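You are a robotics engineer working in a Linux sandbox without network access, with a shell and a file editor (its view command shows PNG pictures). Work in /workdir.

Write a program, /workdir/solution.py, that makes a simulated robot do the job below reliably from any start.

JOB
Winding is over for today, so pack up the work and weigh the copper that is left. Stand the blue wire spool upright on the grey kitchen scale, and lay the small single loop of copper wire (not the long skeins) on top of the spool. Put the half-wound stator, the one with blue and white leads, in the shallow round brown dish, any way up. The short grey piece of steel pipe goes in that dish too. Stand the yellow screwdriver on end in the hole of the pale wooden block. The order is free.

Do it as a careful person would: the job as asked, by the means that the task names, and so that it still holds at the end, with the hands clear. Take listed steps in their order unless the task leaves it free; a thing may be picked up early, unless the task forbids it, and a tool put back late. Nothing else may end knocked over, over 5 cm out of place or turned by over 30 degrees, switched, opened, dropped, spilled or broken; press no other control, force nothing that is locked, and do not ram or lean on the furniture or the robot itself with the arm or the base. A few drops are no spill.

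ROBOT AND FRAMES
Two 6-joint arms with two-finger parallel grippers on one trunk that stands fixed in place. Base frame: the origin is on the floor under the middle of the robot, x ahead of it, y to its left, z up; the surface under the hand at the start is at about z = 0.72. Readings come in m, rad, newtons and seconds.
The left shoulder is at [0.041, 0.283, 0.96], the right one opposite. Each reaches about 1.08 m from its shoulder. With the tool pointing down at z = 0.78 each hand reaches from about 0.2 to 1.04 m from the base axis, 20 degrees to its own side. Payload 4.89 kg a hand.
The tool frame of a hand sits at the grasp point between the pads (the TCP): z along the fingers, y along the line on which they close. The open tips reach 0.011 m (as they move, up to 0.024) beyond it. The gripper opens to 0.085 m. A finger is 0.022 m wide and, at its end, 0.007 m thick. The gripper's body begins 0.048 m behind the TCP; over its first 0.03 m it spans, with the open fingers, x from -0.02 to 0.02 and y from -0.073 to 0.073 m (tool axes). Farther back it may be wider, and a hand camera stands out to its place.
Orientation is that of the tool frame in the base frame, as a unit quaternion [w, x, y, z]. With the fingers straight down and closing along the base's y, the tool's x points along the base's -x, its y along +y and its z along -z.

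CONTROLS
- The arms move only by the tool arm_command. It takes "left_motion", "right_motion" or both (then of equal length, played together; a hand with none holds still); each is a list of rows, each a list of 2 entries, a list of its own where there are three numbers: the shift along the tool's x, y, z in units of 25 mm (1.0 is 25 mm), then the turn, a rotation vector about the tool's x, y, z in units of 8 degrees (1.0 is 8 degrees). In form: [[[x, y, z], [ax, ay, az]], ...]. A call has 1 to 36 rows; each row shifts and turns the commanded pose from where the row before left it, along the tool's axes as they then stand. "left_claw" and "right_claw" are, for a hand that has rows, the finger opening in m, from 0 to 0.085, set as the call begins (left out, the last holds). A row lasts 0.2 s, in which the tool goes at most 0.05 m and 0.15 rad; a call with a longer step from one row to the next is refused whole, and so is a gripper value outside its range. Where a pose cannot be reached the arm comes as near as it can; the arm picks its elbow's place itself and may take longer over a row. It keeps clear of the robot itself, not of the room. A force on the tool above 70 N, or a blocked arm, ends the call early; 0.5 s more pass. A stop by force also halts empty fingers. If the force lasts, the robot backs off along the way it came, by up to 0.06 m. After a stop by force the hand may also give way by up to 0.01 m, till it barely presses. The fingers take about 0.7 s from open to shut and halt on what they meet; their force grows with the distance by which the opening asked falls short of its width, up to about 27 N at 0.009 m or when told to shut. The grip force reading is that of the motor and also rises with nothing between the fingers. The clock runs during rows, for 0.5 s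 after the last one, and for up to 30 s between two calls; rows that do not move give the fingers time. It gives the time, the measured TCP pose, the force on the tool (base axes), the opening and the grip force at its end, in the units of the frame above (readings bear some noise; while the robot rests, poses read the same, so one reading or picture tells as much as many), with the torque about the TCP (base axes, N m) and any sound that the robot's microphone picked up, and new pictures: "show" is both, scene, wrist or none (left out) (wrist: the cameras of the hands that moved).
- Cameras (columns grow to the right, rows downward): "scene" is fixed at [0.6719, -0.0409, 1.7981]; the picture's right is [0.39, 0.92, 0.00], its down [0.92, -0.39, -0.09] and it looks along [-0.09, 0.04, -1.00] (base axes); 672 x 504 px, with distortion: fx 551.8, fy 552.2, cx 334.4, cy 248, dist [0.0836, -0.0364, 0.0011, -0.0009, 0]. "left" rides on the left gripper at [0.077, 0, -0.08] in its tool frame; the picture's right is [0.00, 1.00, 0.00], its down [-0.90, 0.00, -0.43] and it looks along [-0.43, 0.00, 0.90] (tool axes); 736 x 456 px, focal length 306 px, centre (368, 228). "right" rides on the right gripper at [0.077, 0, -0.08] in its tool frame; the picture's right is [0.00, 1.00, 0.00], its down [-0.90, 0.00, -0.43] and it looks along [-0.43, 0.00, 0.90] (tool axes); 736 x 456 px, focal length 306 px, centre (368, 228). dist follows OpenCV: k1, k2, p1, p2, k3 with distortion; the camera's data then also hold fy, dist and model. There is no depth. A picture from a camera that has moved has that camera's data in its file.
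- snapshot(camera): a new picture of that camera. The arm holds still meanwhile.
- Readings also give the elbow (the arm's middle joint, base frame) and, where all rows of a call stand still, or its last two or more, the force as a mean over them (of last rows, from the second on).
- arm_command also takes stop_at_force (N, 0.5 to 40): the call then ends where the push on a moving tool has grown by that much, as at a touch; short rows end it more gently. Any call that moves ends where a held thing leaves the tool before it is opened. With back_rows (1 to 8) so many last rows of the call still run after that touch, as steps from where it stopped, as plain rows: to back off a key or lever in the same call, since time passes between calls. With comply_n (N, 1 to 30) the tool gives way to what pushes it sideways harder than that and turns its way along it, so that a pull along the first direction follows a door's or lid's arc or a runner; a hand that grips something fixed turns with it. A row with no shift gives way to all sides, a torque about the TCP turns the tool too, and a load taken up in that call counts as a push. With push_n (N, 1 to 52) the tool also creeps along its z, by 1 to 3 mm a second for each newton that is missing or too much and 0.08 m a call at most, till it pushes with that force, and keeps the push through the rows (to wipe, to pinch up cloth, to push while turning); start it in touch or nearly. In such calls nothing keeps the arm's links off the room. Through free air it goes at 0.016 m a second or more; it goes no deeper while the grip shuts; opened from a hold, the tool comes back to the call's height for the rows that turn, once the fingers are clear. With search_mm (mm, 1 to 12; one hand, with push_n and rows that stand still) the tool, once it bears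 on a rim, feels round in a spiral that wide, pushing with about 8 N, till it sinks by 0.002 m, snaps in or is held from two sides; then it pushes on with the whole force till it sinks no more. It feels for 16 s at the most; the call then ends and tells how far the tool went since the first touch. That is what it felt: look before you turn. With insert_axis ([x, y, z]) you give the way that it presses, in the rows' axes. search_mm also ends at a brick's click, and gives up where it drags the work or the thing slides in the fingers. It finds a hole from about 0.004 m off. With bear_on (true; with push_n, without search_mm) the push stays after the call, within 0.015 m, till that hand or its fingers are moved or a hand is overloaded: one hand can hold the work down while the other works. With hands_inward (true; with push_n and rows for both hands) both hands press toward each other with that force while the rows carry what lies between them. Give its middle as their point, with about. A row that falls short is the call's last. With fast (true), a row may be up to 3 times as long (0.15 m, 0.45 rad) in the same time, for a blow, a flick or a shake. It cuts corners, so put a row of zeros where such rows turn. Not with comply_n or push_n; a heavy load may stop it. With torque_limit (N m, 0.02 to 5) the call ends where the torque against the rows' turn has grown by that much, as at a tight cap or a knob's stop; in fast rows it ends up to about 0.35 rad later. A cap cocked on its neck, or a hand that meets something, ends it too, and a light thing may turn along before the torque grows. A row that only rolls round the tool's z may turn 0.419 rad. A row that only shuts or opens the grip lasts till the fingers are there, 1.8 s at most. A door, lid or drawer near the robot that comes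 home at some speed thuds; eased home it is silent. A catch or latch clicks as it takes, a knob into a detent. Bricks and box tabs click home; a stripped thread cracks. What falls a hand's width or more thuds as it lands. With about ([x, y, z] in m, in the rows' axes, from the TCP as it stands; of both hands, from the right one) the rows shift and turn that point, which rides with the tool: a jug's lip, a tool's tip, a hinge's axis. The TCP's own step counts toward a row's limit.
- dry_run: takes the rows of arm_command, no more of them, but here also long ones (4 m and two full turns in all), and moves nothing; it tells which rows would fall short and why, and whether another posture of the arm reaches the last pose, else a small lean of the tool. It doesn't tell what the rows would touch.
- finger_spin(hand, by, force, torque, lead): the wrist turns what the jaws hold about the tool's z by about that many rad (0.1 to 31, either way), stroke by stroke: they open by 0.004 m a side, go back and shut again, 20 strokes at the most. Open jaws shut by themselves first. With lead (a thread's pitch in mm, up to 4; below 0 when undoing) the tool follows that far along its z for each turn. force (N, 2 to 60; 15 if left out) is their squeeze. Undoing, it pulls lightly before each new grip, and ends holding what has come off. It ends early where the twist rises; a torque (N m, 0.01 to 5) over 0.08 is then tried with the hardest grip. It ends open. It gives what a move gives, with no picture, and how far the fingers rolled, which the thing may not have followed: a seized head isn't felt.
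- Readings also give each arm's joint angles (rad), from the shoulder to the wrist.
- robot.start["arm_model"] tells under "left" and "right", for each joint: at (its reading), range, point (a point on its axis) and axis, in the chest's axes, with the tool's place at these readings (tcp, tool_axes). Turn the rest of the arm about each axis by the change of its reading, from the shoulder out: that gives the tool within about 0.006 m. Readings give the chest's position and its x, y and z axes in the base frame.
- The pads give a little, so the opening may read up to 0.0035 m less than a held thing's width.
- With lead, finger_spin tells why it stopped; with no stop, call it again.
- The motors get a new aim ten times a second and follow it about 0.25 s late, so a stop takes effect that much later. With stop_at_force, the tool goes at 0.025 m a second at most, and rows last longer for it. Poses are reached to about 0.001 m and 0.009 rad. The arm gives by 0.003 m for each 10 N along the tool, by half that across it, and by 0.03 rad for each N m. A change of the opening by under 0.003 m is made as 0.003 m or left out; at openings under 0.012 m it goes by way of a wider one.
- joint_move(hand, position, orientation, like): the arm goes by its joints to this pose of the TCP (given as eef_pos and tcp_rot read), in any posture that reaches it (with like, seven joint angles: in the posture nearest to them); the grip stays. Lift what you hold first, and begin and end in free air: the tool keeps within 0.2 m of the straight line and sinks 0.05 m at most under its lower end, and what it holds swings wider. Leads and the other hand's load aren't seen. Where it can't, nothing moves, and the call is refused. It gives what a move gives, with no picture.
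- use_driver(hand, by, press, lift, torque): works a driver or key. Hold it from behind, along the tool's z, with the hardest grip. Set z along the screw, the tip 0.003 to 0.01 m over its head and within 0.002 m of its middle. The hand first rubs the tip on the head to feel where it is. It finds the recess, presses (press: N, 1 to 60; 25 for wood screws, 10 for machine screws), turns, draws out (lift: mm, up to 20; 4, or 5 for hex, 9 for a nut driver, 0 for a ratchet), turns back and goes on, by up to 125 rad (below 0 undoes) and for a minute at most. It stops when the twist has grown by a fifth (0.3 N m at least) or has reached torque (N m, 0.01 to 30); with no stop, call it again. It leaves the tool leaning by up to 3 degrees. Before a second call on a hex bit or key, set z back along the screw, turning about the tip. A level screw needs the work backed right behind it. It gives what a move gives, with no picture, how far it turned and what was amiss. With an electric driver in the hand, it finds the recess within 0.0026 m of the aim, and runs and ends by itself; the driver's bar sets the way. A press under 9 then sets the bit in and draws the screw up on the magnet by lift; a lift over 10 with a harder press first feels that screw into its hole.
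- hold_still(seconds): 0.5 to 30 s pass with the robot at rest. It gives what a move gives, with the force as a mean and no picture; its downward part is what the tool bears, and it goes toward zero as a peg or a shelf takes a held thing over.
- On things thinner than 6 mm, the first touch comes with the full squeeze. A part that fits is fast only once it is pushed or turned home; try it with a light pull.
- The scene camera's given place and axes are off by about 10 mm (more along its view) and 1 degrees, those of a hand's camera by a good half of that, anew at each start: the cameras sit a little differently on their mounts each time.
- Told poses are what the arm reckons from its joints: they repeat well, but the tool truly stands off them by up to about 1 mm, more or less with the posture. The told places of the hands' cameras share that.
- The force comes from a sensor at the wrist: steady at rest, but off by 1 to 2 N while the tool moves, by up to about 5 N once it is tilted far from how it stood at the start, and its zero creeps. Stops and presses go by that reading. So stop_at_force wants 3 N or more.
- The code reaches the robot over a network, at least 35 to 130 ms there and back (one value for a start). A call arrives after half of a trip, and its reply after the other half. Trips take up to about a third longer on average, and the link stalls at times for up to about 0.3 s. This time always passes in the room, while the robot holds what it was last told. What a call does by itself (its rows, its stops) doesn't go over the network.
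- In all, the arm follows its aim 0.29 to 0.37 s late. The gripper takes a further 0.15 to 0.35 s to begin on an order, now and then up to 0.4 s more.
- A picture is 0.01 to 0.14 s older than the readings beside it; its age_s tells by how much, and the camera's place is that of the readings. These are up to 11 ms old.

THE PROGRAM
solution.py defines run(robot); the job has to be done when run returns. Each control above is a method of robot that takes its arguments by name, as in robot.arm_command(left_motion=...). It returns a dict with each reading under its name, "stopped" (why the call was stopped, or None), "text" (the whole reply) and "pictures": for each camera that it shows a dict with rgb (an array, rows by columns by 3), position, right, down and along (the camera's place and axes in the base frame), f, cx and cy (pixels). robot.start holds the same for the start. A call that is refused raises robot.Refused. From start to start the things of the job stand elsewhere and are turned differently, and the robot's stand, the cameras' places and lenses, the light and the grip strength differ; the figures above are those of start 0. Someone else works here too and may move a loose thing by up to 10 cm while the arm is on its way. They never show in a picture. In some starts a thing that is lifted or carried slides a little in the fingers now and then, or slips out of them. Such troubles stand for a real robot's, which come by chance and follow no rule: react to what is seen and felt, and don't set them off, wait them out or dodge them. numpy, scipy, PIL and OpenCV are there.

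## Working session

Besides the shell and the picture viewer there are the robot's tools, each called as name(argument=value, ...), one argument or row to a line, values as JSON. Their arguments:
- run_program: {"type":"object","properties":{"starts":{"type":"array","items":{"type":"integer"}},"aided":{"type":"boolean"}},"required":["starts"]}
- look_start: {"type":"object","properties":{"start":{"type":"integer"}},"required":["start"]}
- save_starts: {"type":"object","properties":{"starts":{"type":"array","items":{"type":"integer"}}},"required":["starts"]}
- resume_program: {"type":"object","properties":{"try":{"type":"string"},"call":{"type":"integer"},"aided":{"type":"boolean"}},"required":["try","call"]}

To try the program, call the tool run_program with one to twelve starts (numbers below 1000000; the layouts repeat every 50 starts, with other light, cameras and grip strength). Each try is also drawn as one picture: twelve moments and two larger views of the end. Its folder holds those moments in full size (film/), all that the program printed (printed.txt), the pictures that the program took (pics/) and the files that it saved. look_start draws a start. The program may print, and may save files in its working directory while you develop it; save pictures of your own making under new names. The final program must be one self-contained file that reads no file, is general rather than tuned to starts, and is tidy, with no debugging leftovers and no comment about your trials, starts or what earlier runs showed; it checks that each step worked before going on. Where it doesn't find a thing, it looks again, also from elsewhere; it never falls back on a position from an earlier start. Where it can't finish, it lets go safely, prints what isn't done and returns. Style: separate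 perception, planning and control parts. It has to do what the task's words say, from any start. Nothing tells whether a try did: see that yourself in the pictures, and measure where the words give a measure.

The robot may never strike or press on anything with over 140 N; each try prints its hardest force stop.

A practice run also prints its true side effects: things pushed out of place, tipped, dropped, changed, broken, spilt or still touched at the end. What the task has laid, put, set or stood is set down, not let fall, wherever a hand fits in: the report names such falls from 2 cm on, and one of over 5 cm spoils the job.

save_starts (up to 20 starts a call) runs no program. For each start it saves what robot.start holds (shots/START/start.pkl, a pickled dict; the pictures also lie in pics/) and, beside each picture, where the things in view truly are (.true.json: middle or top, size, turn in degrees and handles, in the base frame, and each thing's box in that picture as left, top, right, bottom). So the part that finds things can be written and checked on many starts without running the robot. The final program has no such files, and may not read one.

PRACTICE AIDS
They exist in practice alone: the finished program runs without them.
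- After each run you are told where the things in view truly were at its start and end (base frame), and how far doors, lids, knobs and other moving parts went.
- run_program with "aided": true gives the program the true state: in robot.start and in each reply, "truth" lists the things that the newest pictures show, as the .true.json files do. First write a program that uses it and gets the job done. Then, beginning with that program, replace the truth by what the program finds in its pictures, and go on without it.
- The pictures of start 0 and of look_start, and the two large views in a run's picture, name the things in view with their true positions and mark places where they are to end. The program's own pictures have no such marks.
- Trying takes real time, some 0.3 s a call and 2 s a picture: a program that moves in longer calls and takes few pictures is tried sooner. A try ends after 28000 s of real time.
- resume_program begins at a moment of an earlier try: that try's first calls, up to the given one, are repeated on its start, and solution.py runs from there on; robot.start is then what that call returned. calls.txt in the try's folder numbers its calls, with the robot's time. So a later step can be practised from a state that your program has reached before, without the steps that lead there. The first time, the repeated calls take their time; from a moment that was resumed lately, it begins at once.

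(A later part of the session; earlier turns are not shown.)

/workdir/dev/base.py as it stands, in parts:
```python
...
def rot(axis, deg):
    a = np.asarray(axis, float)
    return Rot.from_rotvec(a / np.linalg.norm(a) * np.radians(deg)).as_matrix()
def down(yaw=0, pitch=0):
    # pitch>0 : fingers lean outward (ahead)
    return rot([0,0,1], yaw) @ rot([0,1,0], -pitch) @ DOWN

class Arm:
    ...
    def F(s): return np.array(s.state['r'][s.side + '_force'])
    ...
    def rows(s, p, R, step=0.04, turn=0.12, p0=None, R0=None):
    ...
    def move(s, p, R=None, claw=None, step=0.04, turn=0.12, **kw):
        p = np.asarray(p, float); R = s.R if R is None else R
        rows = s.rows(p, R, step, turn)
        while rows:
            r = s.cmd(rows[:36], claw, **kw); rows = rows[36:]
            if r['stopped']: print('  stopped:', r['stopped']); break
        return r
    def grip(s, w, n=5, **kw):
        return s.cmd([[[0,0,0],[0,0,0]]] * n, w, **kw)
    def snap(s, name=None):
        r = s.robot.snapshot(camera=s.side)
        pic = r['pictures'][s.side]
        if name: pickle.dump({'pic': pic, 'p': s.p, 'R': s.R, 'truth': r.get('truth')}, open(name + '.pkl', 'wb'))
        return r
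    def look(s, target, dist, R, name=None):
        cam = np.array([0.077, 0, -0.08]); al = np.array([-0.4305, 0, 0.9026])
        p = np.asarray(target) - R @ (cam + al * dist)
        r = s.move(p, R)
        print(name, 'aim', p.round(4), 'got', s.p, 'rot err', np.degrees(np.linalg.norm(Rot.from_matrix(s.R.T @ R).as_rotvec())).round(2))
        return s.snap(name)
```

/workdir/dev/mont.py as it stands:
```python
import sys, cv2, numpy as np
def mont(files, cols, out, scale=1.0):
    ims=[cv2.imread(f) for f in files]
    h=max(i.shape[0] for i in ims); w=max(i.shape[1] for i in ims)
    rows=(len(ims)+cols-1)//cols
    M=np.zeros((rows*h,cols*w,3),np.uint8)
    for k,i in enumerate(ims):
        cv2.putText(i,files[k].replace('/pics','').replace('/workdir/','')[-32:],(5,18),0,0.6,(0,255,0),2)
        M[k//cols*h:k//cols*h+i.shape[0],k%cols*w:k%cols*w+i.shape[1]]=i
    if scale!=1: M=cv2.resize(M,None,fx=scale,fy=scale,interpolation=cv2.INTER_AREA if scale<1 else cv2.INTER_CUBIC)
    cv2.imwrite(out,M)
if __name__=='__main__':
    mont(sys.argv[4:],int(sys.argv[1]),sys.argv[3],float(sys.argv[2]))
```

View /tmp/m.png

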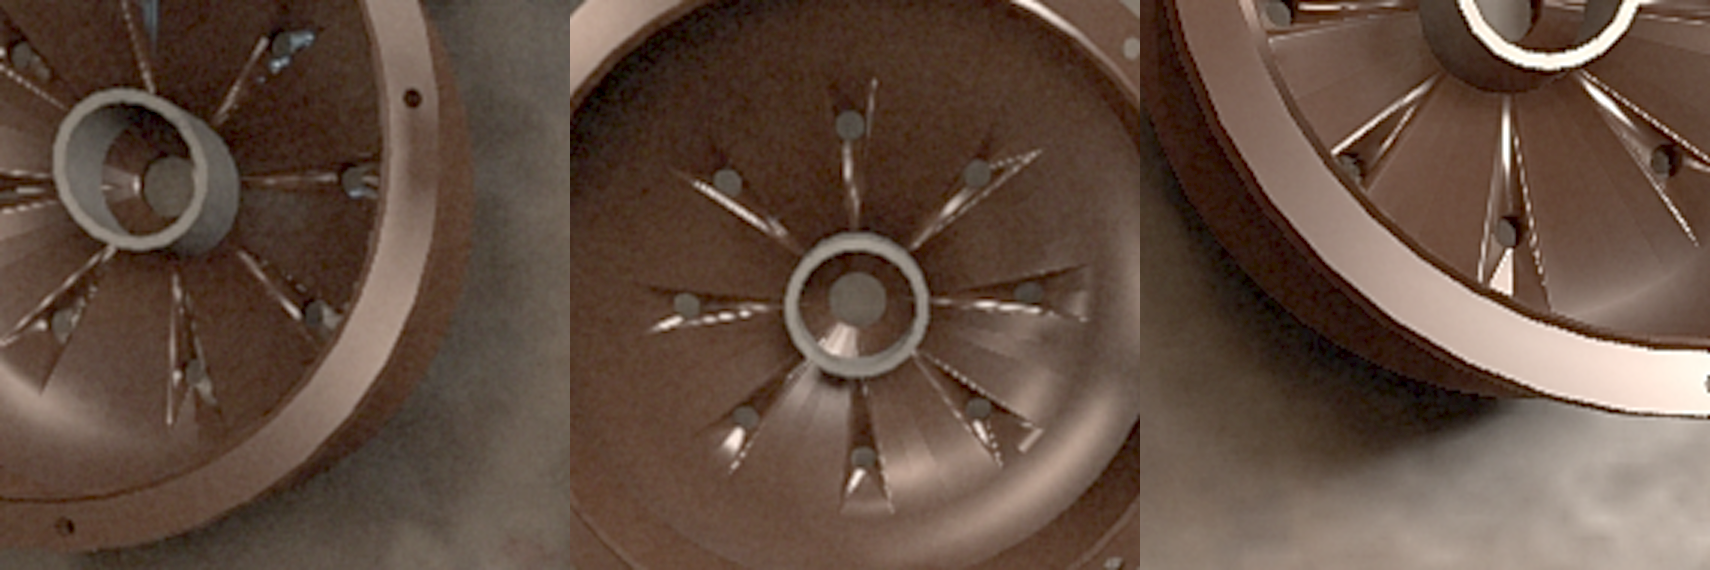

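```bash
cd /workdir && cat > dev/e2.py <<'EOF'
np.set_printoptions(precision=4, suppress=True)
def frame(z, y):
    z = np.asarray(z, float); z = z / np.linalg.norm(z)
    y = np.asarray(y, float); y = y - z * (y @ z); y /= np.linalg.norm(y)
    return np.stack([np.cross(y, z), y, z], 1)
def rep(a, tag):
    r = a.state['r']
    print(tag, a.side, 'p', a.p, 'w', a.w, 'gf', r[a.side + '_finger_force'], 'F', a.F, 'T', r[a.side + '_ft_torque'], 'q', r[a.side+'_joint angles'], r['stopped'], [l for l in r['text'].split('\n') if ':' not in l or 'sound' in l])
def truth(robot, *names):
    r = robot.snapshot(camera='scene')
    for t in r['truth']:
        if t['name'] in names: print('   TRUE', t)
    return {t['name']: t for t in r['truth']}
Z = np.array([0, 0, 1.0])
def run(robot):
    st = {'r': robot.start}
    L, Rr = Arm(robot, 'left', st), Arm(robot, 'right', st)
    T = {t['name']: t for t in robot.start['truth']}
    Rr.move([0.5, -0.4, 1.0], down())
    # spool: one finger in the hole, the other outside
    c = np.array(T['blue wire spool']['centre']); top = c[2] + 0.044
    R = down(0); y = R[:, 1]
    g = np.r_[c[:2] + y[:2] * 0.0365, top - 0.008]
    L.move(g + Z * 0.06, R, claw=0.066); L.grip(0.066, 3); L.snap()
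    L.move(g, stop_at_force=8); rep(L, 'down')
    L.grip(0.0, 6); rep(L, 'shut'); L.snap()
    L.move(L.p + Z * 0.06, step=0.01); L.grip(None, 3); rep(L, 'lift'); L.snap()
    for k in range(3): L.grip(None, 3); rep(L, 'still')
    truth(robot, 'blue wire spool')
    pan = np.array(T['kitchen scale pan']['top'])
    g2 = g + np.r_[pan[:2] - c[:2], 0.017]
    L.move(g2 + Z * 0.04, step=0.025); L.grip(None, 3); rep(L, 'over')
    L.move(g2 - Z * 0.01, step=0.004, stop_at_force=5); rep(L, 'touch')
    L.grip(0.066, 5); rep(L, 'open')
    L.move(L.p + Z * 0.08, step=0.02); L.snap()
    # coil across its width
    c = np.array(T['small copper coil']['centre'])
    g = np.array([c[0] - 0.003, c[1], 0.7215 + 0.021])
    L.move(g + Z * 0.12, down(0), claw=0.066); L.move(g + Z * 0.01); L.snap()
    L.move(g - Z * 0.01, step=0.004, stop_at_force=4); rep(L, 'touch')
    L.move(L.p + Z * 0.005)
    for w in (0.05, 0.044, 0.038):
        L.grip(w, 5); rep(L, 'shut')
    L.snap()
    L.move(L.p + Z * 0.14, step=0.02); rep(L, 'lift'); L.snap()
    T2 = truth(robot, 'blue wire spool', 'small copper coil')
    s = np.array(T2['blue wire spool']['centre'])
    L.move([s[0], s[1], s[2] + 0.044 + 0.04], step=0.025)
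    L.move(L.p - Z * 0.03, step=0.004, stop_at_force=4); rep(L, 'touch')
    L.move(L.p + Z * 0.003)
    L.grip(0.066); L.move(L.p + Z * 0.08, step=0.02); L.snap()
    L.move([0.5, 0.4, 1.0], down())
    # pipe
    c = np.array(T['pipe drift']['centre']); R = down(T['pipe drift']['yaw'])
    g = np.array([c[0], c[1], 0.725 + 0.024])
    Rr.move(g + Z * 0.1, R, claw=0.026); Rr.move(g + Z * 0.02); Rr.snap()
    Rr.move(g, step=0.004, stop_at_force=4); rep(Rr, 'down')
    Rr.grip(0.0, 5); rep(Rr, 'shut')
    Rr.move(Rr.p + Z * 0.08, step=0.02); rep(Rr, 'lift'); Rr.snap()
    d = np.array(T['ceiling fan cover']['centre'])
    Rr.move([d[0] + 0.055, d[1], 0.81], down(0), step=0.03)
    Rr.move([d[0] + 0.055, d[1], 0.74], step=0.004, stop_at_force=4); rep(Rr, 'touch')
    Rr.grip(0.028); Rr.move(Rr.p + Z * 0.1, step=0.02); Rr.snap()
    # screwdriver
    t = T['taped screwdriver']; c = np.array(t['centre']); a = rot(Z, t['yaw']) @ [1, 0, 0]
    R = down(t['yaw'], 0)
    gp = c - a * 0.05
    Rr.move(gp + Z * 0.12, R, claw=0.04); Rr.move(gp + Z * 0.03)
    Rr.move(np.r_[gp[:2], 0.7235 + 0.024], step=0.004, stop_at_force=4); rep(Rr, 'down')
    Rr.grip(0.0, 5); rep(Rr, 'shut')
    tip = R.T @ (c + a * 0.097 - Z * 0.005 - Rr.p); print('tip', tip)
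    Rr.move(Rr.p + Z * 0.1, step=0.02); rep(Rr, 'lift'); Rr.snap()
    truth(robot, 'blue wire spool', 'small copper coil', 'pipe drift', 'taped screwdriver')
    b = np.array(T['pale winding stand bore']['top'])
    for yaw in (180, 135, 90, 45, 0, -45, -90):
        h = rot(Z, yaw) @ [1, 0, 0]
        R2 = frame(h, np.cross(h, Z)); R2 = R2 if R2[2, 0] > 0 else R2 @ rot(Z, 180)
        p2 = np.r_[b[:2], 0.79] - R2 @ tip
        rv = Rot.from_matrix(Rr.R.T @ R2).as_rotvec()
        r = robot.dry_run(right_motion=Rr.rows(p2, R2, 0.1, 0.2))
        print(yaw, r['text'][:500])
EOF
cat dev/base.py dev/e2.py > solution.py
```

```text
(no output)
```

run_program(
  starts=[0],
  aided=true,
)

```text
start 0: the program ran to its end; ended at 88 s after 65 calls; force stops 1, the hardest at 82 N; side effects: screwdriver amber is still touched; spool blue was dropped, not set down; blue wire spool was let fall 16 cm into its place; picture: runs/004_start0/film.png
truly, at the start (base frame, m): pipe drift middle [0.842, -0.119, 0.729], turned -9.0 degrees; ceiling fan cover middle [0.297, -0.033, 0.74], turned 2.0 degrees; blue wire spool middle [0.891, 0.254, 0.766], turned -86.0 degrees; kitchen scale pan top [0.43, 0.218, 0.738], turned 0.0 degrees; small copper coil middle [0.714, 0.066, 0.723]; half-wound stator middle [0.82, 0.032, 0.778], turned -91.0 degrees; taped screwdriver middle [0.706, -0.068, 0.729], turned 21.0 degrees; pale winding stand bore top [0.45, -0.23, 0.744], turned -90.0 degrees; pale winding stand middle [0.45, -0.23, 0.742], turned -90.0 degrees; kitchen scale tare button middle [0.485, 0.114, 0.739], slid to -0.0 (shut 0.0, open 0.002); pliers handle middle [0.756, -0.121, 0.73], turned to -0.0 degrees (shut 0.0, open 32.0); pliers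 middle [0.775, -0.136, 0.73], turned 38.0 degrees; kitchen scale middle [0.43, 0.2, 0.729], turned 0.0 degrees; thin copper skein middle [0.835, -0.224, 0.728]; thick copper skein middle [0.834, -0.206, 0.724]; thick copper skein middle [0.852, -0.231, 0.725]
truly, at the end (base frame, m): pipe drift middle [0.351, -0.032, 0.732], turned 1.0 degrees; ceiling fan cover middle [0.297, -0.033, 0.74], turned 2.0 degrees; blue wire spool middle [0.758, 0.013, 0.765], turned -144.0 degrees; kitchen scale pan top [0.43, 0.218, 0.738], turned 0.0 degrees; small copper coil middle [0.735, 0.113, 0.723]; half-wound stator middle [0.858, -0.003, 0.779], turned -89.0 degrees; taped screwdriver middle [0.7, -0.074, 0.83], turned 17.0 degrees; pale winding stand bore top [0.45, -0.23, 0.744], turned -90.0 degrees; pliers handle middle [0.76, -0.119, 0.73], turned to -0.0 degrees (shut 0.0, open 32.0); pliers middle [0.779, -0.134, 0.73], turned 37.0 degrees; flowered oilcloth middle [0.766, -0.006, 0.72], its own corners [[0.556, 0.279, 0.72], [0.566, -0.297, 0.72], [0.978, -0.313, 0.72], [0.985, 0.294, 0.72]], 100% lying open; woven sack middle [0.763, 0.007, 0.723], its own corners [[0.547, 0.29, 0.721], [0.559, -0.269, 0.722], [0.981, -0.298, 0.721], [0.995, 0.316, 0.721]], 98% lying open; stator lead middle [0.861, -0.028, 0.821]; stator lead middle [0.865, 0.003, 0.824]; stator lead middle [0.871, 0.008, 0.826]; pin punch middle [0.842, -0.193, 0.725], turned -105.0 degrees
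truly, parts that move: kitchen scale tare button slides from 0 (shut) to 2 (open) mm: -0 at the start, -0 to -0 on the way, -0 at the end; pliers handle turns from 0 (shut) to 32 (open) degrees: -0 at the start, -0 to -0 on the way, -0 at the end; stator bearing turns from 0 (shut) to 360 (open) degrees: 0 at the start, 0 to 0 on the way, 0 at the end; vice screw turns from 0 (shut) to 5040 (open) degrees: 0.1 at the start, 0.1 to 0.1 on the way, 0.1 at the end; vice tommy bar slides from 0 (shut) to 132 (open) mm: -0 at the start, -0 to -0 on the way, -0 at the end
] None []
lift right p [ 0.842  -0.1195  0.8289] w 0.0161 gf 26.3 F [ 0.1 -0.3 -0.3] T [0.06, 0.02, -0.01] q [0.206, 0.988, 0.0, 0.901, 1.887, 1.567, 0.361] None []
  stopped: stopped in row 15 (right hand): the force on the tool changed by as much as was asked; the commanded pose now lies on the row's line, as far along as the tool got
touch right p [ 0.3522 -0.033   0.7547] w 0.0161 gf 26.8 F [1.1 0.3 1.2] T [-0.06, 0.16, 0.01] q [0.644, 0.447, 0.0, 2.21, 2.656, 1.573, 0.644] stopped in row 15 (right hand): the force on the tool changed by as much as was asked; the commanded pose now lies on the row's line, as far along as the tool got []
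down right p [ 0.6593 -0.0853  0.7472] w 0.0399 gf 0.1 F [ 0.6 -1.1  1. ] T [0.16, 0.08, -0.01] q [0.314, 0.768, 0.0, 1.585, 2.354, 1.578, -0.049] None []
shut right p [ 0.6593 -0.0853  0.7472] w 0.0224 gf 27.0 F [ 1.1 -1.2  0.9] T [0.15, 0.13, -0.01] q [0.314, 0.768, 0.0, 1.585, 2.354, 1.578, -0.049] None []
tip [-0.1468 -0.0006  0.0232]
lift right p [ 0.6599 -0.086   0.8475] w 0.0224 gf 26.7 F [ 1.  -0.3 -0.7] T [0.03, 0.15, -0.03] q [0.314, 0.62, 0.0, 1.536, 2.157, 1.578, -0.049] None []
   TRUE {'name': 'pipe drift', 'centre': [0.351, -0.032, 0.732], 'size': [0.04, 0.017, 0.017], 'yaw': 1.0, 'tilt': 23, 'foot_top_z': [0.721, 0.743]}
   TRUE {'name': 'blue wire spool', 'centre': [0.758, 0.013, 0.765], 'size': [0.125, 0.125, 0.088], 'yaw': -144.0, 'tilt': 0, 'foot_top_z': [0.721, 0.809]}
   TRUE {'name': 'small copper coil', 'centre': [0.735, 0.113, 0.723], 'corners': [[0.775, 0.099, 0.723], [0.725, 0.146, 0.723], [0.698, 0.123, 0.723], [0.755, 0.086, 0.723]], 'top_z': 0.723}
   TRUE {'name': 'taped screwdriver', 'centre': [0.7, -0.074, 0.83], 'size': [0.194, 0.019, 0.022], 'yaw': 17.0, 'tilt': 30, 'foot_top_z': [0.812, 0.847]}
180 every row is in reach
135 every row is in reach
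90 every row is in reach
45 right hand would fall short: row 14, 15 (row 14: the arm would meet the robot's body; short by 0.019 m and 0.175 rad; another posture of the arm reaches the last pose)
0 right hand would fall short: row 14, 15 (row 14: joint 4 at its end (1 is at the shoulder); short by 0.015 m and 0.157 rad; another posture of the arm reaches the last pose)
-45 right hand would fall short: row 11, 12 (row 11: joint 5 at its end (1 is at the shoulder); short by 0.009 m and 0.087 rad; no clear posture reaches the last pose from here; it does with the tool turned by [0.0, 0.0, 0.262] rad about the base axes)
-90 every row is in reach
```

```bash
cd /workdir && head -24 runs/004_start0/printed.txt | cut -c1-330; ls runs/004_start0/pics/*left.png
```

```text
down left p [0.8917 0.2908 0.8019] w 0.0665 gf 0.0 F [-0.3  0.   0.3] T [0.01, -0.04, 0.0] q [-0.005, 1.026, 0.0, 0.901, 1.927, 1.571, -0.005] None []
shut left p [0.8913 0.2903 0.8023] w 0.0532 gf 26.9 F [-0.1  0.1  0.5] T [-0.07, -0.01, -0.02] q [-0.005, 1.025, 0.0, 0.902, 1.925, 1.567, -0.009] None []
lift left p [0.8914 0.2911 0.8621] w 0.0532 gf 26.3 F [ 0.2 -0.2 -5.6] T [0.24, 0.02, 0.01] q [-0.005, 0.97, 0.0, 0.846, 1.817, 1.574, -0.007] None []
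still left p [0.8915 0.2911 0.8621] w 0.0532 gf 26.5 F [ 0.2 -0.3 -5.8] T [0.26, 0.02, 0.01] q [-0.005, 0.97, 0.0, 0.846, 1.817, 1.574, -0.007] None []
still left p [0.8914 0.2911 0.8621] w 0.0532 gf 26.4 F [ 0.3 -0.4 -5.6] T [0.28, 0.04, 0.01] q [-0.005, 0.97, 0.0, 0.846, 1.817, 1.574, -0.007] None []
still left p [0.8915 0.2911 0.8621] w 0.0532 gf 25.9 F [ 0.2 -0.3 -5.7] T [0.26, 0.04, 0.01] q [-0.005, 0.97, 0.0, 0.846, 1.817, 1.574, -0.007] None []
   TRUE {'name': 'blue wire spool', 'centre': [0.892, 0.256, 0.825], 'size': [0.125, 0.125, 0.088], 'yaw': -86.0, 'tilt': 1, 'foot_top_z': [0.78, 0.87]}
over left p [0.4299 0.2529 0.8581] w 0.0532 gf 26.0 F [ 0.1  0.  -6. ] T [0.25, 0.01, 0.01] q [0.091, 0.033, 0.0, 2.351, 2.382, 1.574, 0.087] None []
  stopped: stopped in row 13 (left hand): the force on the tool changed by as much as was asked; the commanded pose now lies on the row's line, as far along as the tool got
touch left p [0.4299 0.2537 0.819 ] w 0.0532 gf 26.7 F [-0.4 -0.5 -4.5] T [0.21, -0.08, 0.01] q [0.084, 0.133, 0.0, 2.393, 2.527, 1.569, 0.082] stopped in row 13 (left hand): the force on the tool changed by as much as was asked; the commanded pose now lies on the row's line, as far along as the tool got []
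open left p [0.43   0.2538 0.8171] w 0.0651 gf 0.0 F [-0.4 -0.4 -5.2] T [0.31, -0.06, 0.01] q [0.089, 0.14, 0.0, 2.393, 2.532, 1.576, 0.086] None []
  stopped: stopped in row 3 (left hand): the force on the tool passed its limit at 82 N (the readings are from after the stop); the commanded pose is now the measured one
  stopped: stopped in row 2 (left hand): the force on the tool changed by as much as was asked; the commanded pose now lies on the row's line, as far along as the tool got
touch left p [0.717  0.0562 0.8021] w 0.0801 gf 0.3 F [-4.1 -0.7  2.2] T [0.16, -0.12, -0.16] q [0.307, 0.775, 0.0, 1.421, 2.285, 1.51, 0.281] stopped in row 2 (left hand): the force on the tool changed by as much as was asked; the commanded pose now lies on the row's line, as far along as the tool got []
shut left p [0.7167 0.0552 0.8096] w 0.0567 gf 15.3 F [-5.3 -0.4  4.9] T [0.03, -0.23, -0.21] q [0.307, 0.764, 0.0, 1.419, 2.274, 1.51, 0.281] None []
shut left p [0.7167 0.0552 0.8097] w 0.0567 gf 26.2 F [-5.5 -0.2  4.9] T [0.0, -0.26, -0.2] q [0.307, 0.764, 0.0, 1.419, 2.274, 1.51, 0.281] None []
shut left p [0.7167 0.0552 0.8097] w 0.0567 gf 25.5 F [-5.4 -0.3  5. ] T [0.03, -0.24, -0.2] q [0.307, 0.764, 0.0, 1.419, 2.274, 1.508, 0.283] None []
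lift left p [0.7176 0.0554 0.9456] w 0.0532 gf 26.2 F [ 0.4 -0.4 -6.4] T [0.27, 0.04, 0.01] q [0.312, 0.621, 0.0, 1.279, 1.979, 1.524, 0.291] None []
   TRUE {'name': 'blue wire spool', 'centre': [0.719, 0.02, 0.909], 'size': [0.125, 0.125, 0.088], 'yaw': -99.0, 'tilt': 5, 'foot_top_z': [0.86, 0.958]}
   TRUE {'name': 'small copper coil', 'centre': [0.727, 0.064, 0.723], 'corners': [[0.763, 0.054, 0.723], [0.765, 0.077, 0.723], [0.692, 0.078, 0.723], [0.7, 0.043, 0.723]], 'top_z': 0.723}
touch left p [0.7198 0.0206 0.9645] w 0.0532 gf 26.1 F [ 0.4 -0.5 -6.6] T [0.28, 0.06, 0.02] q [0.354, 0.653, 0.0, 1.176, 1.915, 1.52, 0.335] None []
down right p [ 0.8422 -0.1193  0.7488] w 0.0262 gf 0.0 F [1.3 0.2 0.4] T [-0.05, 0.19, 0.0] q [0.206, 1.079, 0.0, 0.942, 2.019, 1.567, 0.361] None []
shut right p [ 0.8422 -0.1193  0.7488] w 0.0161 gf 26.9 F [1.4 0.2 0.3] T [-0.04, 0.21, 0.0] q [0.206, 1.079, 0.0, 0.942, 2.019, 1.567, 0.361] None []
lift right p [ 0.842  -0.1195  0.8289] w 0.0161 gf 26.3 F [ 0.1 -0.3 -0.3] T [0.06, 0.02, -0.01] q [0.206, 0.988, 0.0, 0.901, 1.887, 1.567, 0.361] None []
runs/004_start0/pics/000_left.png
runs/004_start0/pics/005_left.png
runs/004_start0/pics/009_left.png
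runs/004_start0/pics/012_left.png
runs/004_start0/pics/025_left.png
runs/004_start0/pics/029_left.png
runs/004_start0/pics/036_left.png
runs/004_start0/pics/038_left.png
runs/004_start0/pics/046_left.png
```

View /workdir/runs/004_start0/film.png

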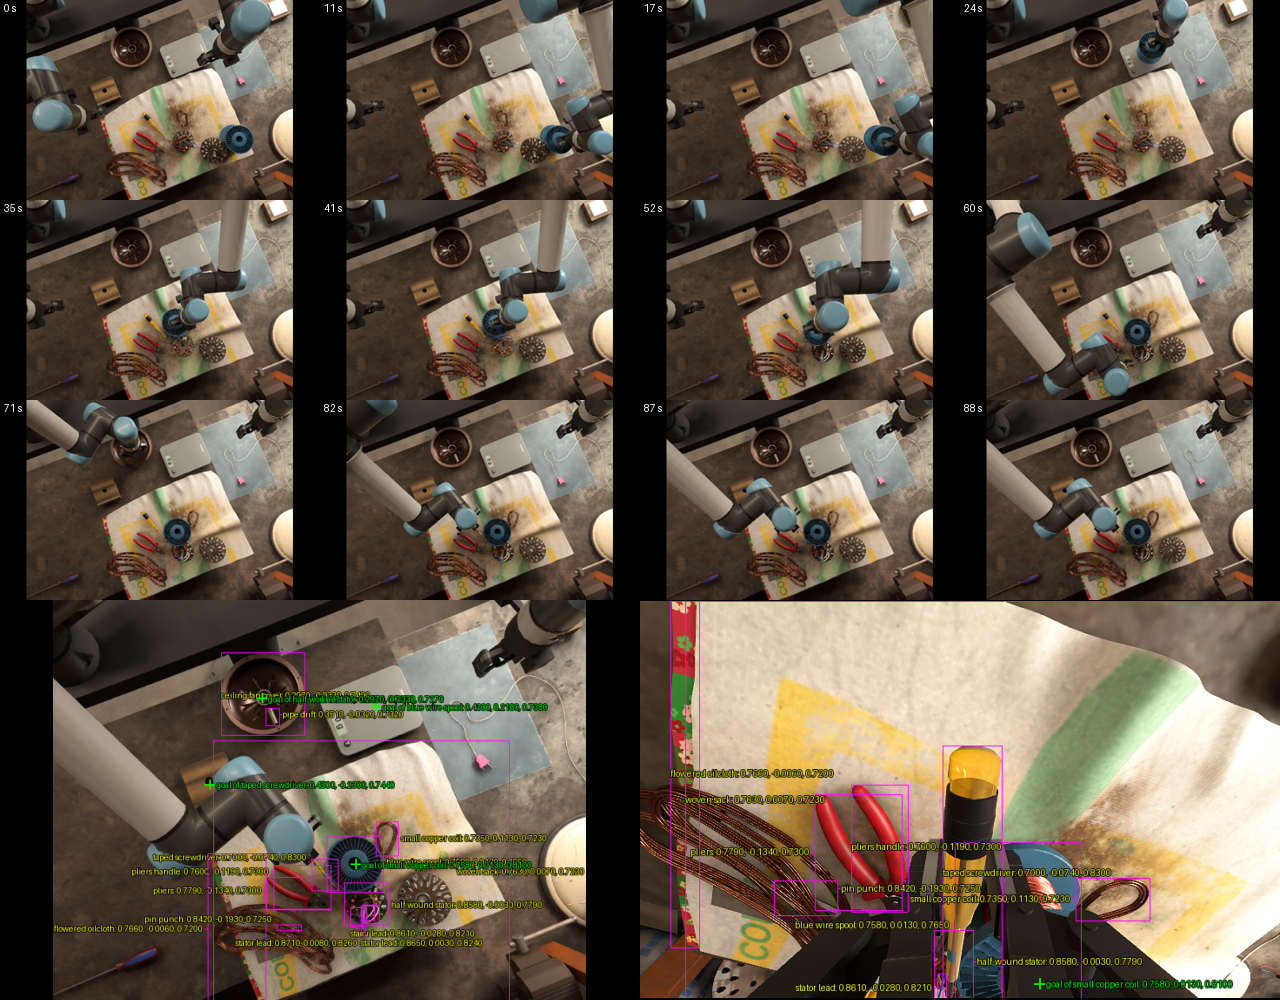

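```bash
cd /workdir && python3 -c "
import cv2,numpy as np
P='runs/004_start0/pics/'
g=lambda n:(255*(cv2.resize(cv2.imread(P+n+'_left.png')[130:456,150:560],None,fx=1.5,fy=1.5,interpolation=cv2.INTER_CUBIC)/255.)**0.6).astype('uint8')
cv2.imwrite('/tmp/m.png',np.hstack([g('005'),g('009'),g('025')]))"
```

```text
(no output)
```

View /tmp/m.png

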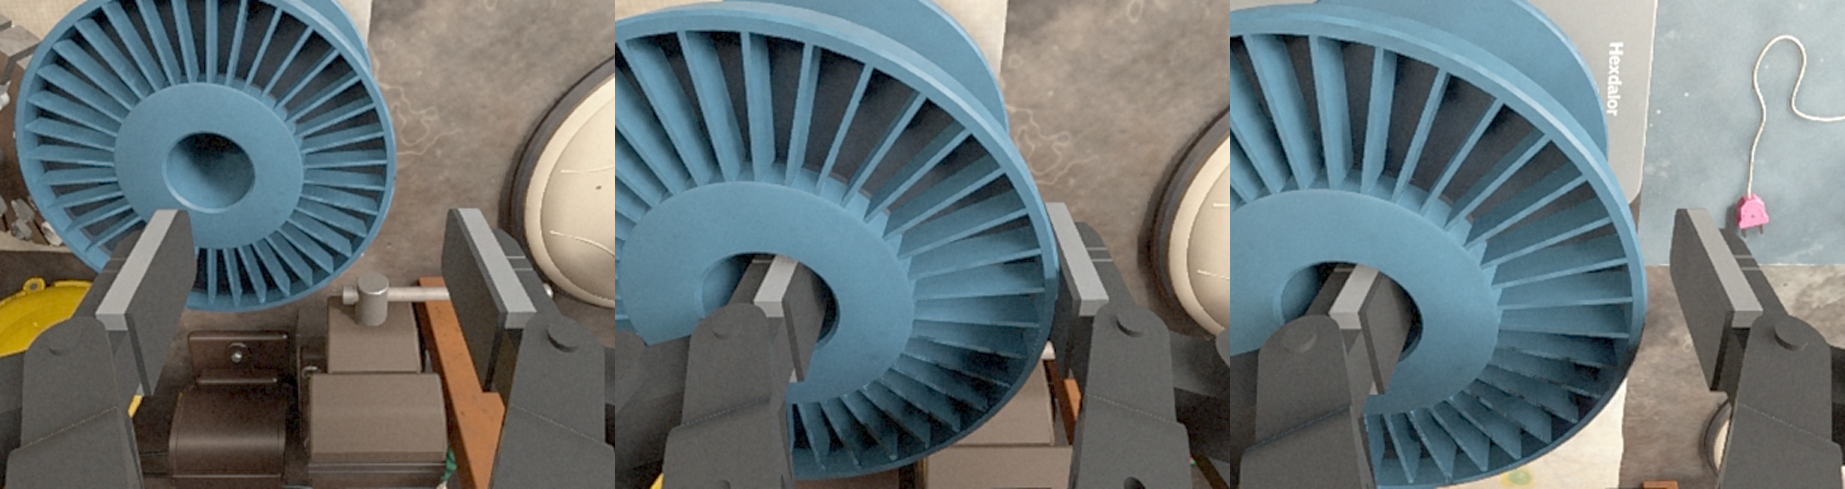

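```bash
cd /workdir && python3 - <<'EOF'
s=open('dev/e2.py').read()
head=s[:s.index('def run(robot)')].replace("'q', r[a.side+'_joint angles'], r['stopped'],","(r['stopped'] or '')[:60],")
open('dev/h.py','w').write(head)
EOF
cat > dev/e3.py <<'EOF'
def run(robot):
    st = {'r': robot.start}
    L, Rr = Arm(robot, 'left', st), Arm(robot, 'right', st)
    T = {t['name']: t for t in robot.start['truth']}
    Rr.move([0.5, -0.4, 1.0], down())
    c = np.array(T['blue wire spool']['centre']); top = c[2] + 0.044
    R = down(0); y = R[:, 1]
    g = np.r_[c[:2] + y[:2] * 0.0365, top - 0.000]
    L.move(g + Z * 0.06, R, claw=0.066); L.grip(0.066, 3)
    L.move(g, stop_at_force=8); rep(L, 'down')
    L.grip(0.0, 6); rep(L, 'shut')
    L.move(L.p + Z * 0.06, step=0.01); L.grip(None, 3); rep(L, 'lift')
    truth(robot, 'blue wire spool')
    pan = np.array(T['kitchen scale pan']['top'])
    g2 = g + np.r_[pan[:2] - c[:2], 0.017]
    L.move(g2 + Z * 0.04, step=0.025); L.grip(None, 3); rep(L, 'over')
    L.move(g2 - Z * 0.01, step=0.004, stop_at_force=5); rep(L, 'touch')
    for k in range(2):
        L.move(L.p - Z * 0.002); L.grip(None, 3); rep(L, 'press')
    L.grip(0.066, 6); rep(L, 'open'); L.snap()
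    L.move(L.p + Z * 0.008, step=0.004); L.grip(None, 3); rep(L, 'up')
    if L.F[2] < -3:
        L.move(L.p - Z * 0.016, step=0.004); L.grip(None, 3); rep(L, 'dn')
        L.move(L.p + Z * 0.016, step=0.004); L.grip(None, 3); rep(L, 'up')
        if L.F[2] < -3: return
    L.move(L.p + Z * 0.08, step=0.02)
    c = np.array(T['small copper coil']['centre'])
    g = np.array([c[0] - 0.003, c[1], 0.7215 + 0.021])
    L.move(g + Z * 0.14, down(0), claw=0.066); L.move(g + Z * 0.01); L.snap()
    L.move(g - Z * 0.01, step=0.004, stop_at_force=4); rep(L, 'touch')
    L.move(L.p + Z * 0.003)
    for w in (0.052, 0.046, 0.040):
        L.grip(w, 5); rep(L, 'shut')
    L.snap()
    L.move(L.p + Z * 0.14, step=0.02); rep(L, 'lift'); L.snap()
    T2 = truth(robot, 'blue wire spool', 'small copper coil')
    s = np.array(T2['blue wire spool']['centre'])
    L.move([s[0], s[1], s[2] + 0.044 + 0.04], step=0.025)
    L.move(L.p - Z * 0.03, step=0.004, stop_at_force=4); rep(L, 'touch')
    L.move(L.p + Z * 0.003)
    L.grip(0.066); L.move(L.p + Z * 0.08, step=0.02); L.snap()
    L.move([0.5, 0.2, 1.0], down())
    # stator
    c = np.array(T['half-wound stator']['centre']); ax = np.array([0.283, 0.29, 0.914])
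    R = frame(-ax, [-0.93, 0.36, 0]); g = c + ax * 0.047
    print(robot.dry_run(left_motion=L.rows(g + ax * 0.08, R, 0.1, 0.2))['text'])
    L.move(g + ax * 0.08, R, claw=0.05); rep(L, 'pre'); L.snap()
    L.move(g, step=0.01, stop_at_force=8); rep(L, 'down')
    L.grip(0.0, 6); rep(L, 'shut'); L.snap()
    L.move(L.p + Z * 0.06, step=0.01); L.grip(None, 3); rep(L, 'lift')
    R2 = frame(-Z, R[:, 1])
    L.move(L.p, R2, turn=0.05); L.grip(None, 3); rep(L, 'upright'); L.snap()
    truth(robot, 'half-wound stator', 'small copper coil')
    d = np.array(T['ceiling fan cover']['centre'])
    L.move([d[0], d[1], 0.78 + 0.107], step=0.025); L.grip(None, 3); rep(L, 'over'); L.snap()
    L.move([d[0], d[1], 0.715 + 0.107], step=0.004, stop_at_force=6); rep(L, 'touch')
    for k in range(2):
        L.move(L.p - Z * 0.002); L.grip(None, 3); rep(L, 'press')
    L.grip(0.05, 6); rep(L, 'open')
    L.move(L.p + Z * 0.1, step=0.02); rep(L, 'up'); L.snap()
    L.move([0.45, 0.3, 1.0], down())
    # screwdriver
    t = T['taped screwdriver']; c = np.array(t['centre']); a = rot(Z, t['yaw']) @ [1, 0, 0]
    R = down(t['yaw'], 0)
    gp = c - a * 0.05
    Rr.move(gp + Z * 0.12, R, claw=0.04); Rr.move(gp + Z * 0.03)
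    Rr.move(np.r_[gp[:2], 0.7235 + 0.024], step=0.004, stop_at_force=4); rep(Rr, 'down')
    Rr.grip(0.0, 5); rep(Rr, 'shut')
    tip = R.T @ (c + a * 0.097 - Z * 0.005 - Rr.p); print('tip', tip)
    Rr.move(Rr.p + Z * 0.1, step=0.02); rep(Rr, 'lift')
    b = np.array(T['pale winding stand bore']['top'])
    h = np.array([-1.0, 0, 0])
    R2 = frame(h, [0, 1, 0]); print(R2)
    p2 = np.r_[b[:2], 0.79] - R2 @ tip
    Rr.move([0.6, -0.2, 0.97], R2); Rr.move(p2); rep(Rr, 'over'); Rr.snap()
    L.look([b[0], b[1], 0.82], 0.3, down(-90, 25), 'obs')
    truth(robot, 'half-wound stator', 'taped screwdriver')
    Rr.move(p2 - Z * 0.08, step=0.004, stop_at_force=4); rep(Rr, 'touch'); L.snap()
    Rr.grip(0.06, 6); Rr.move(Rr.p - h * 0.1, step=0.02); L.snap()
    truth(robot, 'half-wound stator', 'taped screwdriver')
EOF
cat dev/base.py dev/h.py dev/e3.py > solution.py
```

```text
(no output)
```

run_program(
  starts=[0],
  aided=true,
)

```text
start 0: the program ran to its end; ended at 126 s after 80 calls; force stops 0; side effects: none; picture: runs/005_start0/film.png
truly, at the start (base frame, m): pipe drift middle [0.842, -0.119, 0.729], turned -9.0 degrees; ceiling fan cover middle [0.297, -0.033, 0.74], turned 2.0 degrees; blue wire spool middle [0.891, 0.254, 0.766], turned -86.0 degrees; kitchen scale pan top [0.43, 0.218, 0.738], turned 0.0 degrees; small copper coil middle [0.714, 0.066, 0.723]; half-wound stator middle [0.82, 0.032, 0.778], turned -91.0 degrees; taped screwdriver middle [0.706, -0.068, 0.729], turned 21.0 degrees; pale winding stand bore top [0.45, -0.23, 0.744], turned -90.0 degrees; pale winding stand middle [0.45, -0.23, 0.742], turned -90.0 degrees; kitchen scale tare button middle [0.485, 0.114, 0.739], slid to -0.0 (shut 0.0, open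 0.002); pliers handle middle [0.756, -0.121, 0.73], turned to -0.0 degrees (shut 0.0, open 32.0); pliers middle [0.775, -0.136, 0.73], turned 38.0 degrees; kitchen scale middle [0.43, 0.2, 0.729], turned 0.0 degrees; thin copper skein middle [0.835, -0.224, 0.728]; thick copper skein middle [0.834, -0.206, 0.724]; thick copper skein middle [0.852, -0.231, 0.725]
truly, at the end (base frame, m): pipe drift middle [0.842, -0.119, 0.729], turned -9.0 degrees; ceiling fan cover middle [0.297, -0.033, 0.74], turned 2.0 degrees; blue wire spool middle [0.431, 0.218, 0.782], turned -83.0 degrees; small copper coil middle [0.432, 0.217, 0.827]; half-wound stator middle [0.307, -0.052, 0.782], turned -102.0 degrees; taped screwdriver middle [0.486, -0.235, 0.819], turned 171.0 degrees; pale winding stand bore top [0.45, -0.23, 0.744], turned -90.0 degrees; pale winding stand middle [0.45, -0.23, 0.742], turned -90.0 degrees; stator lead middle [0.319, -0.044, 0.83]; stator lead middle [0.315, -0.048, 0.827]; stator lead middle [0.305, -0.076, 0.824]; pliers handle middle [0.756, -0.121, 0.73], turned to 0.0 degrees (shut 0.0, open 32.0); pliers middle [0.775, -0.136, 0.73], turned 38.0 degrees; thin copper skein middle [0.835, -0.224, 0.728]; thick copper skein middle [0.834, -0.206, 0.724]; pin punch middle [0.842, -0.194, 0.725], turned -105.0 degrees
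truly, parts that move: kitchen scale tare button slides from 0 (shut) to 2 (open) mm: -0 at the start, -0 to -0 on the way, -0 at the end; pliers handle turns from 0 (shut) to 32 (open) degrees: -0 at the start, -0 to -0 on the way, 0 at the end; stator bearing turns from 0 (shut) to 360 (open) degrees: 0 at the start, 0 to 0 on the way, 0 at the end; vice screw turns from 0 (shut) to 5040 (open) degrees: 0.1 at the start, 0.1 to 0.1 on the way, 0.1 at the end; vice tommy bar slides from 0 (shut) to 132 (open) mm: -0 at the start, -0 to -0 on the way, -0 at the end
UE {'name': 'half-wound stator', 'centre': [0.833, 0.049, 0.827], 'size': [0.102, 0.102, 0.12], 'yaw': -100.0, 'tilt': 5, 'foot_top_z': [0.763, 0.892]}
over left p [ 0.297  -0.0352  0.8847] w 0.0129 gf 27.3 F [ -0.3  -0.7 -10.2] T [0.1, -0.02, 0.02]  []
  stopped: stopped in row 14 (left hand): the force on the tool changed by as much as was asked; the commanded pose now lies on the row's line, as far along as the tool got
touch left p [ 0.2979 -0.0346  0.8378] w 0.0129 gf 26.5 F [-0.2  0.7 -8.9] T [-0.03, -0.04, 0.02] stopped in row 14 (left hand): the force on the tool changed []
press left p [ 0.2979 -0.0346  0.8378] w 0.0129 gf 27.4 F [-0.1  0.4 -2.9] T [-0.01, 0.0, 0.01]  []
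press left p [ 0.298  -0.0347  0.8378] w 0.0129 gf 26.7 F [-0.5  0.7  3.1] T [0.0, 0.0, 0.02]  []
open left p [ 0.2976 -0.0343  0.8379] w 0.0504 gf 0.0 F [-0.7 -0.1  0.5] T [0.0, -0.09, 0.02]  []
up left p [ 0.2974 -0.0339  0.9334] w 0.0504 gf 0.0 F [-0.2 -0.2  0.3] T [0.03, -0.03, 0.01]  []
down right p [ 0.6596 -0.0855  0.7471] w 0.0399 gf 0.1 F [ 0.7 -0.2  0.6] T [0.02, 0.11, 0.01]  []
shut right p [ 0.6596 -0.0856  0.7471] w 0.0224 gf 27.3 F [ 0.6 -0.4  0.9] T [0.03, 0.08, 0.01]  []
tip [-0.1466 -0.0002  0.0231]
lift right p [ 0.659  -0.0863  0.8466] w 0.0224 gf 26.8 F [1.1 0.6 0.4] T [-0.11, 0.16, -0.01]  []
[[ 0.  0. -1.]
 [-0.  1.  0.]
 [ 1.  0.  0.]]
over right p [ 0.4723 -0.2297  0.936 ] w 0.022 gf 27.2 F [ 2.6 -1.2 -0.9] T [0.08, 0.08, -0.12]  []
obs aim [ 0.45   -0.1021  0.9709] got [ 0.4488 -0.1025  0.9715] rot err 0.27
   TRUE {'name': 'half-wound stator', 'centre': [0.307, -0.052, 0.782], 'size': [0.102, 0.102, 0.12], 'yaw': -102.0, 'tilt': 22, 'foot_top_z': [0.7, 0.863]}
   TRUE {'name': 'taped screwdriver', 'centre': [0.454, -0.23, 0.886], 'size': [0.194, 0.019, 0.022], 'yaw': 176.0, 'tilt': 92, 'foot_top_z': [0.789, 0.984]}
  stopped: stopped in row 16 (right hand): the force on the tool changed by as much as was asked; the commanded pose now lies on the row's line, as far along as the tool got
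touch right p [ 0.4729 -0.2297  0.8783] w 0.022 gf 26.3 F [ 3.  -1.5 -0.2] T [0.06, 0.14, -0.15] stopped in row 16 (right hand): the force on the tool change []
   TRUE {'name': 'half-wound stator', 'centre': [0.307, -0.052, 0.782], 'size': [0.102, 0.102, 0.12], 'yaw': -102.0, 'tilt': 22, 'foot_top_z': [0.7, 0.863]}
   TRUE {'name': 'taped screwdriver', 'centre': [0.486, -0.235, 0.819], 'size': [0.194, 0.019, 0.022], 'yaw': 171.0, 'tilt': 109, 'foot_top_z': [0.726, 0.912]}
```

```bash
cd /workdir && head -32 runs/005_start0/printed.txt | cut -c1-250 | grep -v '^  stopped'; ls runs/005_start0/pics/*left.png | xargs -n1 basename | tr '\n' ' '; P=runs/005_start0/pics; python3 dev/mont.py 3 0.9 /tmp/m.png $(ls $P/*left.png | tail -n +3)
```

```text
down left p [0.8916 0.2911 0.8103] w 0.0665 gf 0.1 F [-0.8 -1.2  0.7] T [0.16, -0.11, 0.02]  []
shut left p [0.8913 0.2906 0.8105] w 0.0532 gf 26.8 F [-0.9 -1.4  0.6] T [0.15, -0.09, 0.0]  []
lift left p [0.8908 0.2907 0.8701] w 0.0532 gf 26.3 F [ 0.3  0.2 -6.4] T [0.18, 0.05, 0.01]  []
   TRUE {'name': 'blue wire spool', 'centre': [0.891, 0.256, 0.825], 'size': [0.125, 0.125, 0.088], 'yaw': -86.0, 'tilt': 1, 'foot_top_z': [0.78, 0.869]}
over left p [0.4319 0.2528 0.8656] w 0.0528 gf 25.5 F [ 0.1 -0.1 -5.5] T [0.24, 0.01, 0.02]  []
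touch left p [0.4306 0.2538 0.8285] w 0.0528 gf 25.5 F [-0.1  0.2 -5.8] T [0.21, -0.01, 0.03] stopped in row 12 (left hand): the force on the tool changed []
press left p [0.4308 0.2539 0.8275] w 0.0528 gf 25.1 F [ 0.5  0.  -3.1] T [0.05, 0.06, 0.03]  []
press left p [0.4308 0.2539 0.8272] w 0.0528 gf 25.4 F [0.6 0.3 0.5] T [-0.16, -0.2, 0.04]  []
open left p [0.4307 0.254  0.8273] w 0.0655 gf 0.0 F [-0.5  0.   0.4] T [0.01, -0.06, 0.01]  []
up left p [0.4306 0.254  0.832 ] w 0.0655 gf 0.0 F [-0.4 -0.4  0.1] T [0.07, -0.05, 0.0]  []
touch left p [0.7118 0.0658 0.7394] w 0.0661 gf 0.4 F [-0.2 -0.3  2.2] T [0.02, -0.02, 0.02] stopped in row 6 (left hand): the force on the tool changed  []
shut left p [0.7113 0.0659 0.7427] w 0.0522 gf 0.5 F [-0.2 -1.3  0.7] T [0.07, -0.03, 0.02]  []
shut left p [0.7116 0.0657 0.7433] w 0.0465 gf 0.8 F [-0.4 -1.2  2.6] T [-0.05, -0.09, 0.0]  []
shut left p [0.7116 0.0655 0.744 ] w 0.0409 gf 0.7 F [-0.2 -0.3  5. ] T [0.01, 0.04, 0.01]  []
lift left p [0.7114 0.0647 0.8826] w 0.0409 gf 1.4 F [-0.7 -0.1  0. ] T [0.01, -0.11, 0.0]  []
   TRUE {'name': 'blue wire spool', 'centre': [0.431, 0.218, 0.782], 'size': [0.125, 0.125, 0.088], 'yaw': -83.0, 'tilt': 0, 'foot_top_z': [0.738, 0.826]}
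   TRUE {'name': 'small copper coil', 'centre': [0.713, 0.065, 0.86], 'corners': [[0.755, 0.061, 0.858], [0.752, 0.078, 0.858], [0.673, 0.071, 0.861], [0.688, 0.033, 0.858]], 'top_z': 0.862}
touch left p [0.4303 0.2169 0.8485] w 0.0409 gf 1.8 F [0.1 0.1 2.9] T [-0.02, -0.01, 0.02] stopped in row 7 (left hand): the force on the tool changed  []
left hand would fall short: row 7 (row 7: joint 3 at its end (1 is at the shoulder); short by 0.004 m and 0.017 rad; no clear posture reaches the last pose from here; it does with the tool turned by [-0.087, -0.227, 0.105] rad about the base axes)
pre left p [0.8521 0.0684 0.8972] w 0.05 gf 0.0 F [-1.4 -1.8  0.1] T [0.25, -0.21, -0.03]  []
down left p [0.8329 0.0461 0.82  ] w 0.05 gf 0.1 F [-1.2 -1.   0.3] T [0.14, -0.18, 0.0]  []
shut left p [0.8328 0.0462 0.82  ] w 0.0129 gf 27.7 F [-1.5 -0.8  0.3] T [0.18, -0.14, 0.0]  []
lift left p [0.8333 0.0462 0.8806] w 0.0129 gf 26.6 F [ -2.   -1.2 -11.1] T [0.15, -0.35, 0.02]  []
upright left p [0.8328 0.0467 0.8806] w 0.0129 gf 26.8 F [ -0.3  -0.3 -10.3] T [0.05, -0.03, 0.0]  []
   TRUE {'name': 'small copper coil', 'centre': [0.432, 0.217, 0.827], 'corners': [[0.473, 0.213, 0.827], [0.47, 0.23, 0.827], [0.397, 0.231, 0.827], [0.403, 0.196, 0.827]], 'top_z': 0.827}
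   TRUE {'name': 'half-wound stator', 'centre': [0.833, 0.049, 0.827], 'size': [0.102, 0.102, 0.12], 'yaw': -100.0, 'tilt': 5, 'foot_top_z': [0.763, 0.892]}
over left p [ 0.297  -0.0352  0.8847] w 0.0129 gf 27.3 F [ -0.3  -0.7 -10.2] T [0.1, -0.02, 0.02]  []
touch left p [ 0.2979 -0.0346  0.8378] w 0.0129 gf 26.5 F [-0.2  0.7 -8.9] T [-0.03, -0.04, 0.02] stopped in row 14 (left hand): the force on the tool changed []
000_left.png 021_left.png 029_left.png 036_left.png 039_left.png 047_left.png 052_left.png 056_left.png 062_left.png 067_left.png 077_left.png 091_left.png 094_left.png 098_left.png 
```

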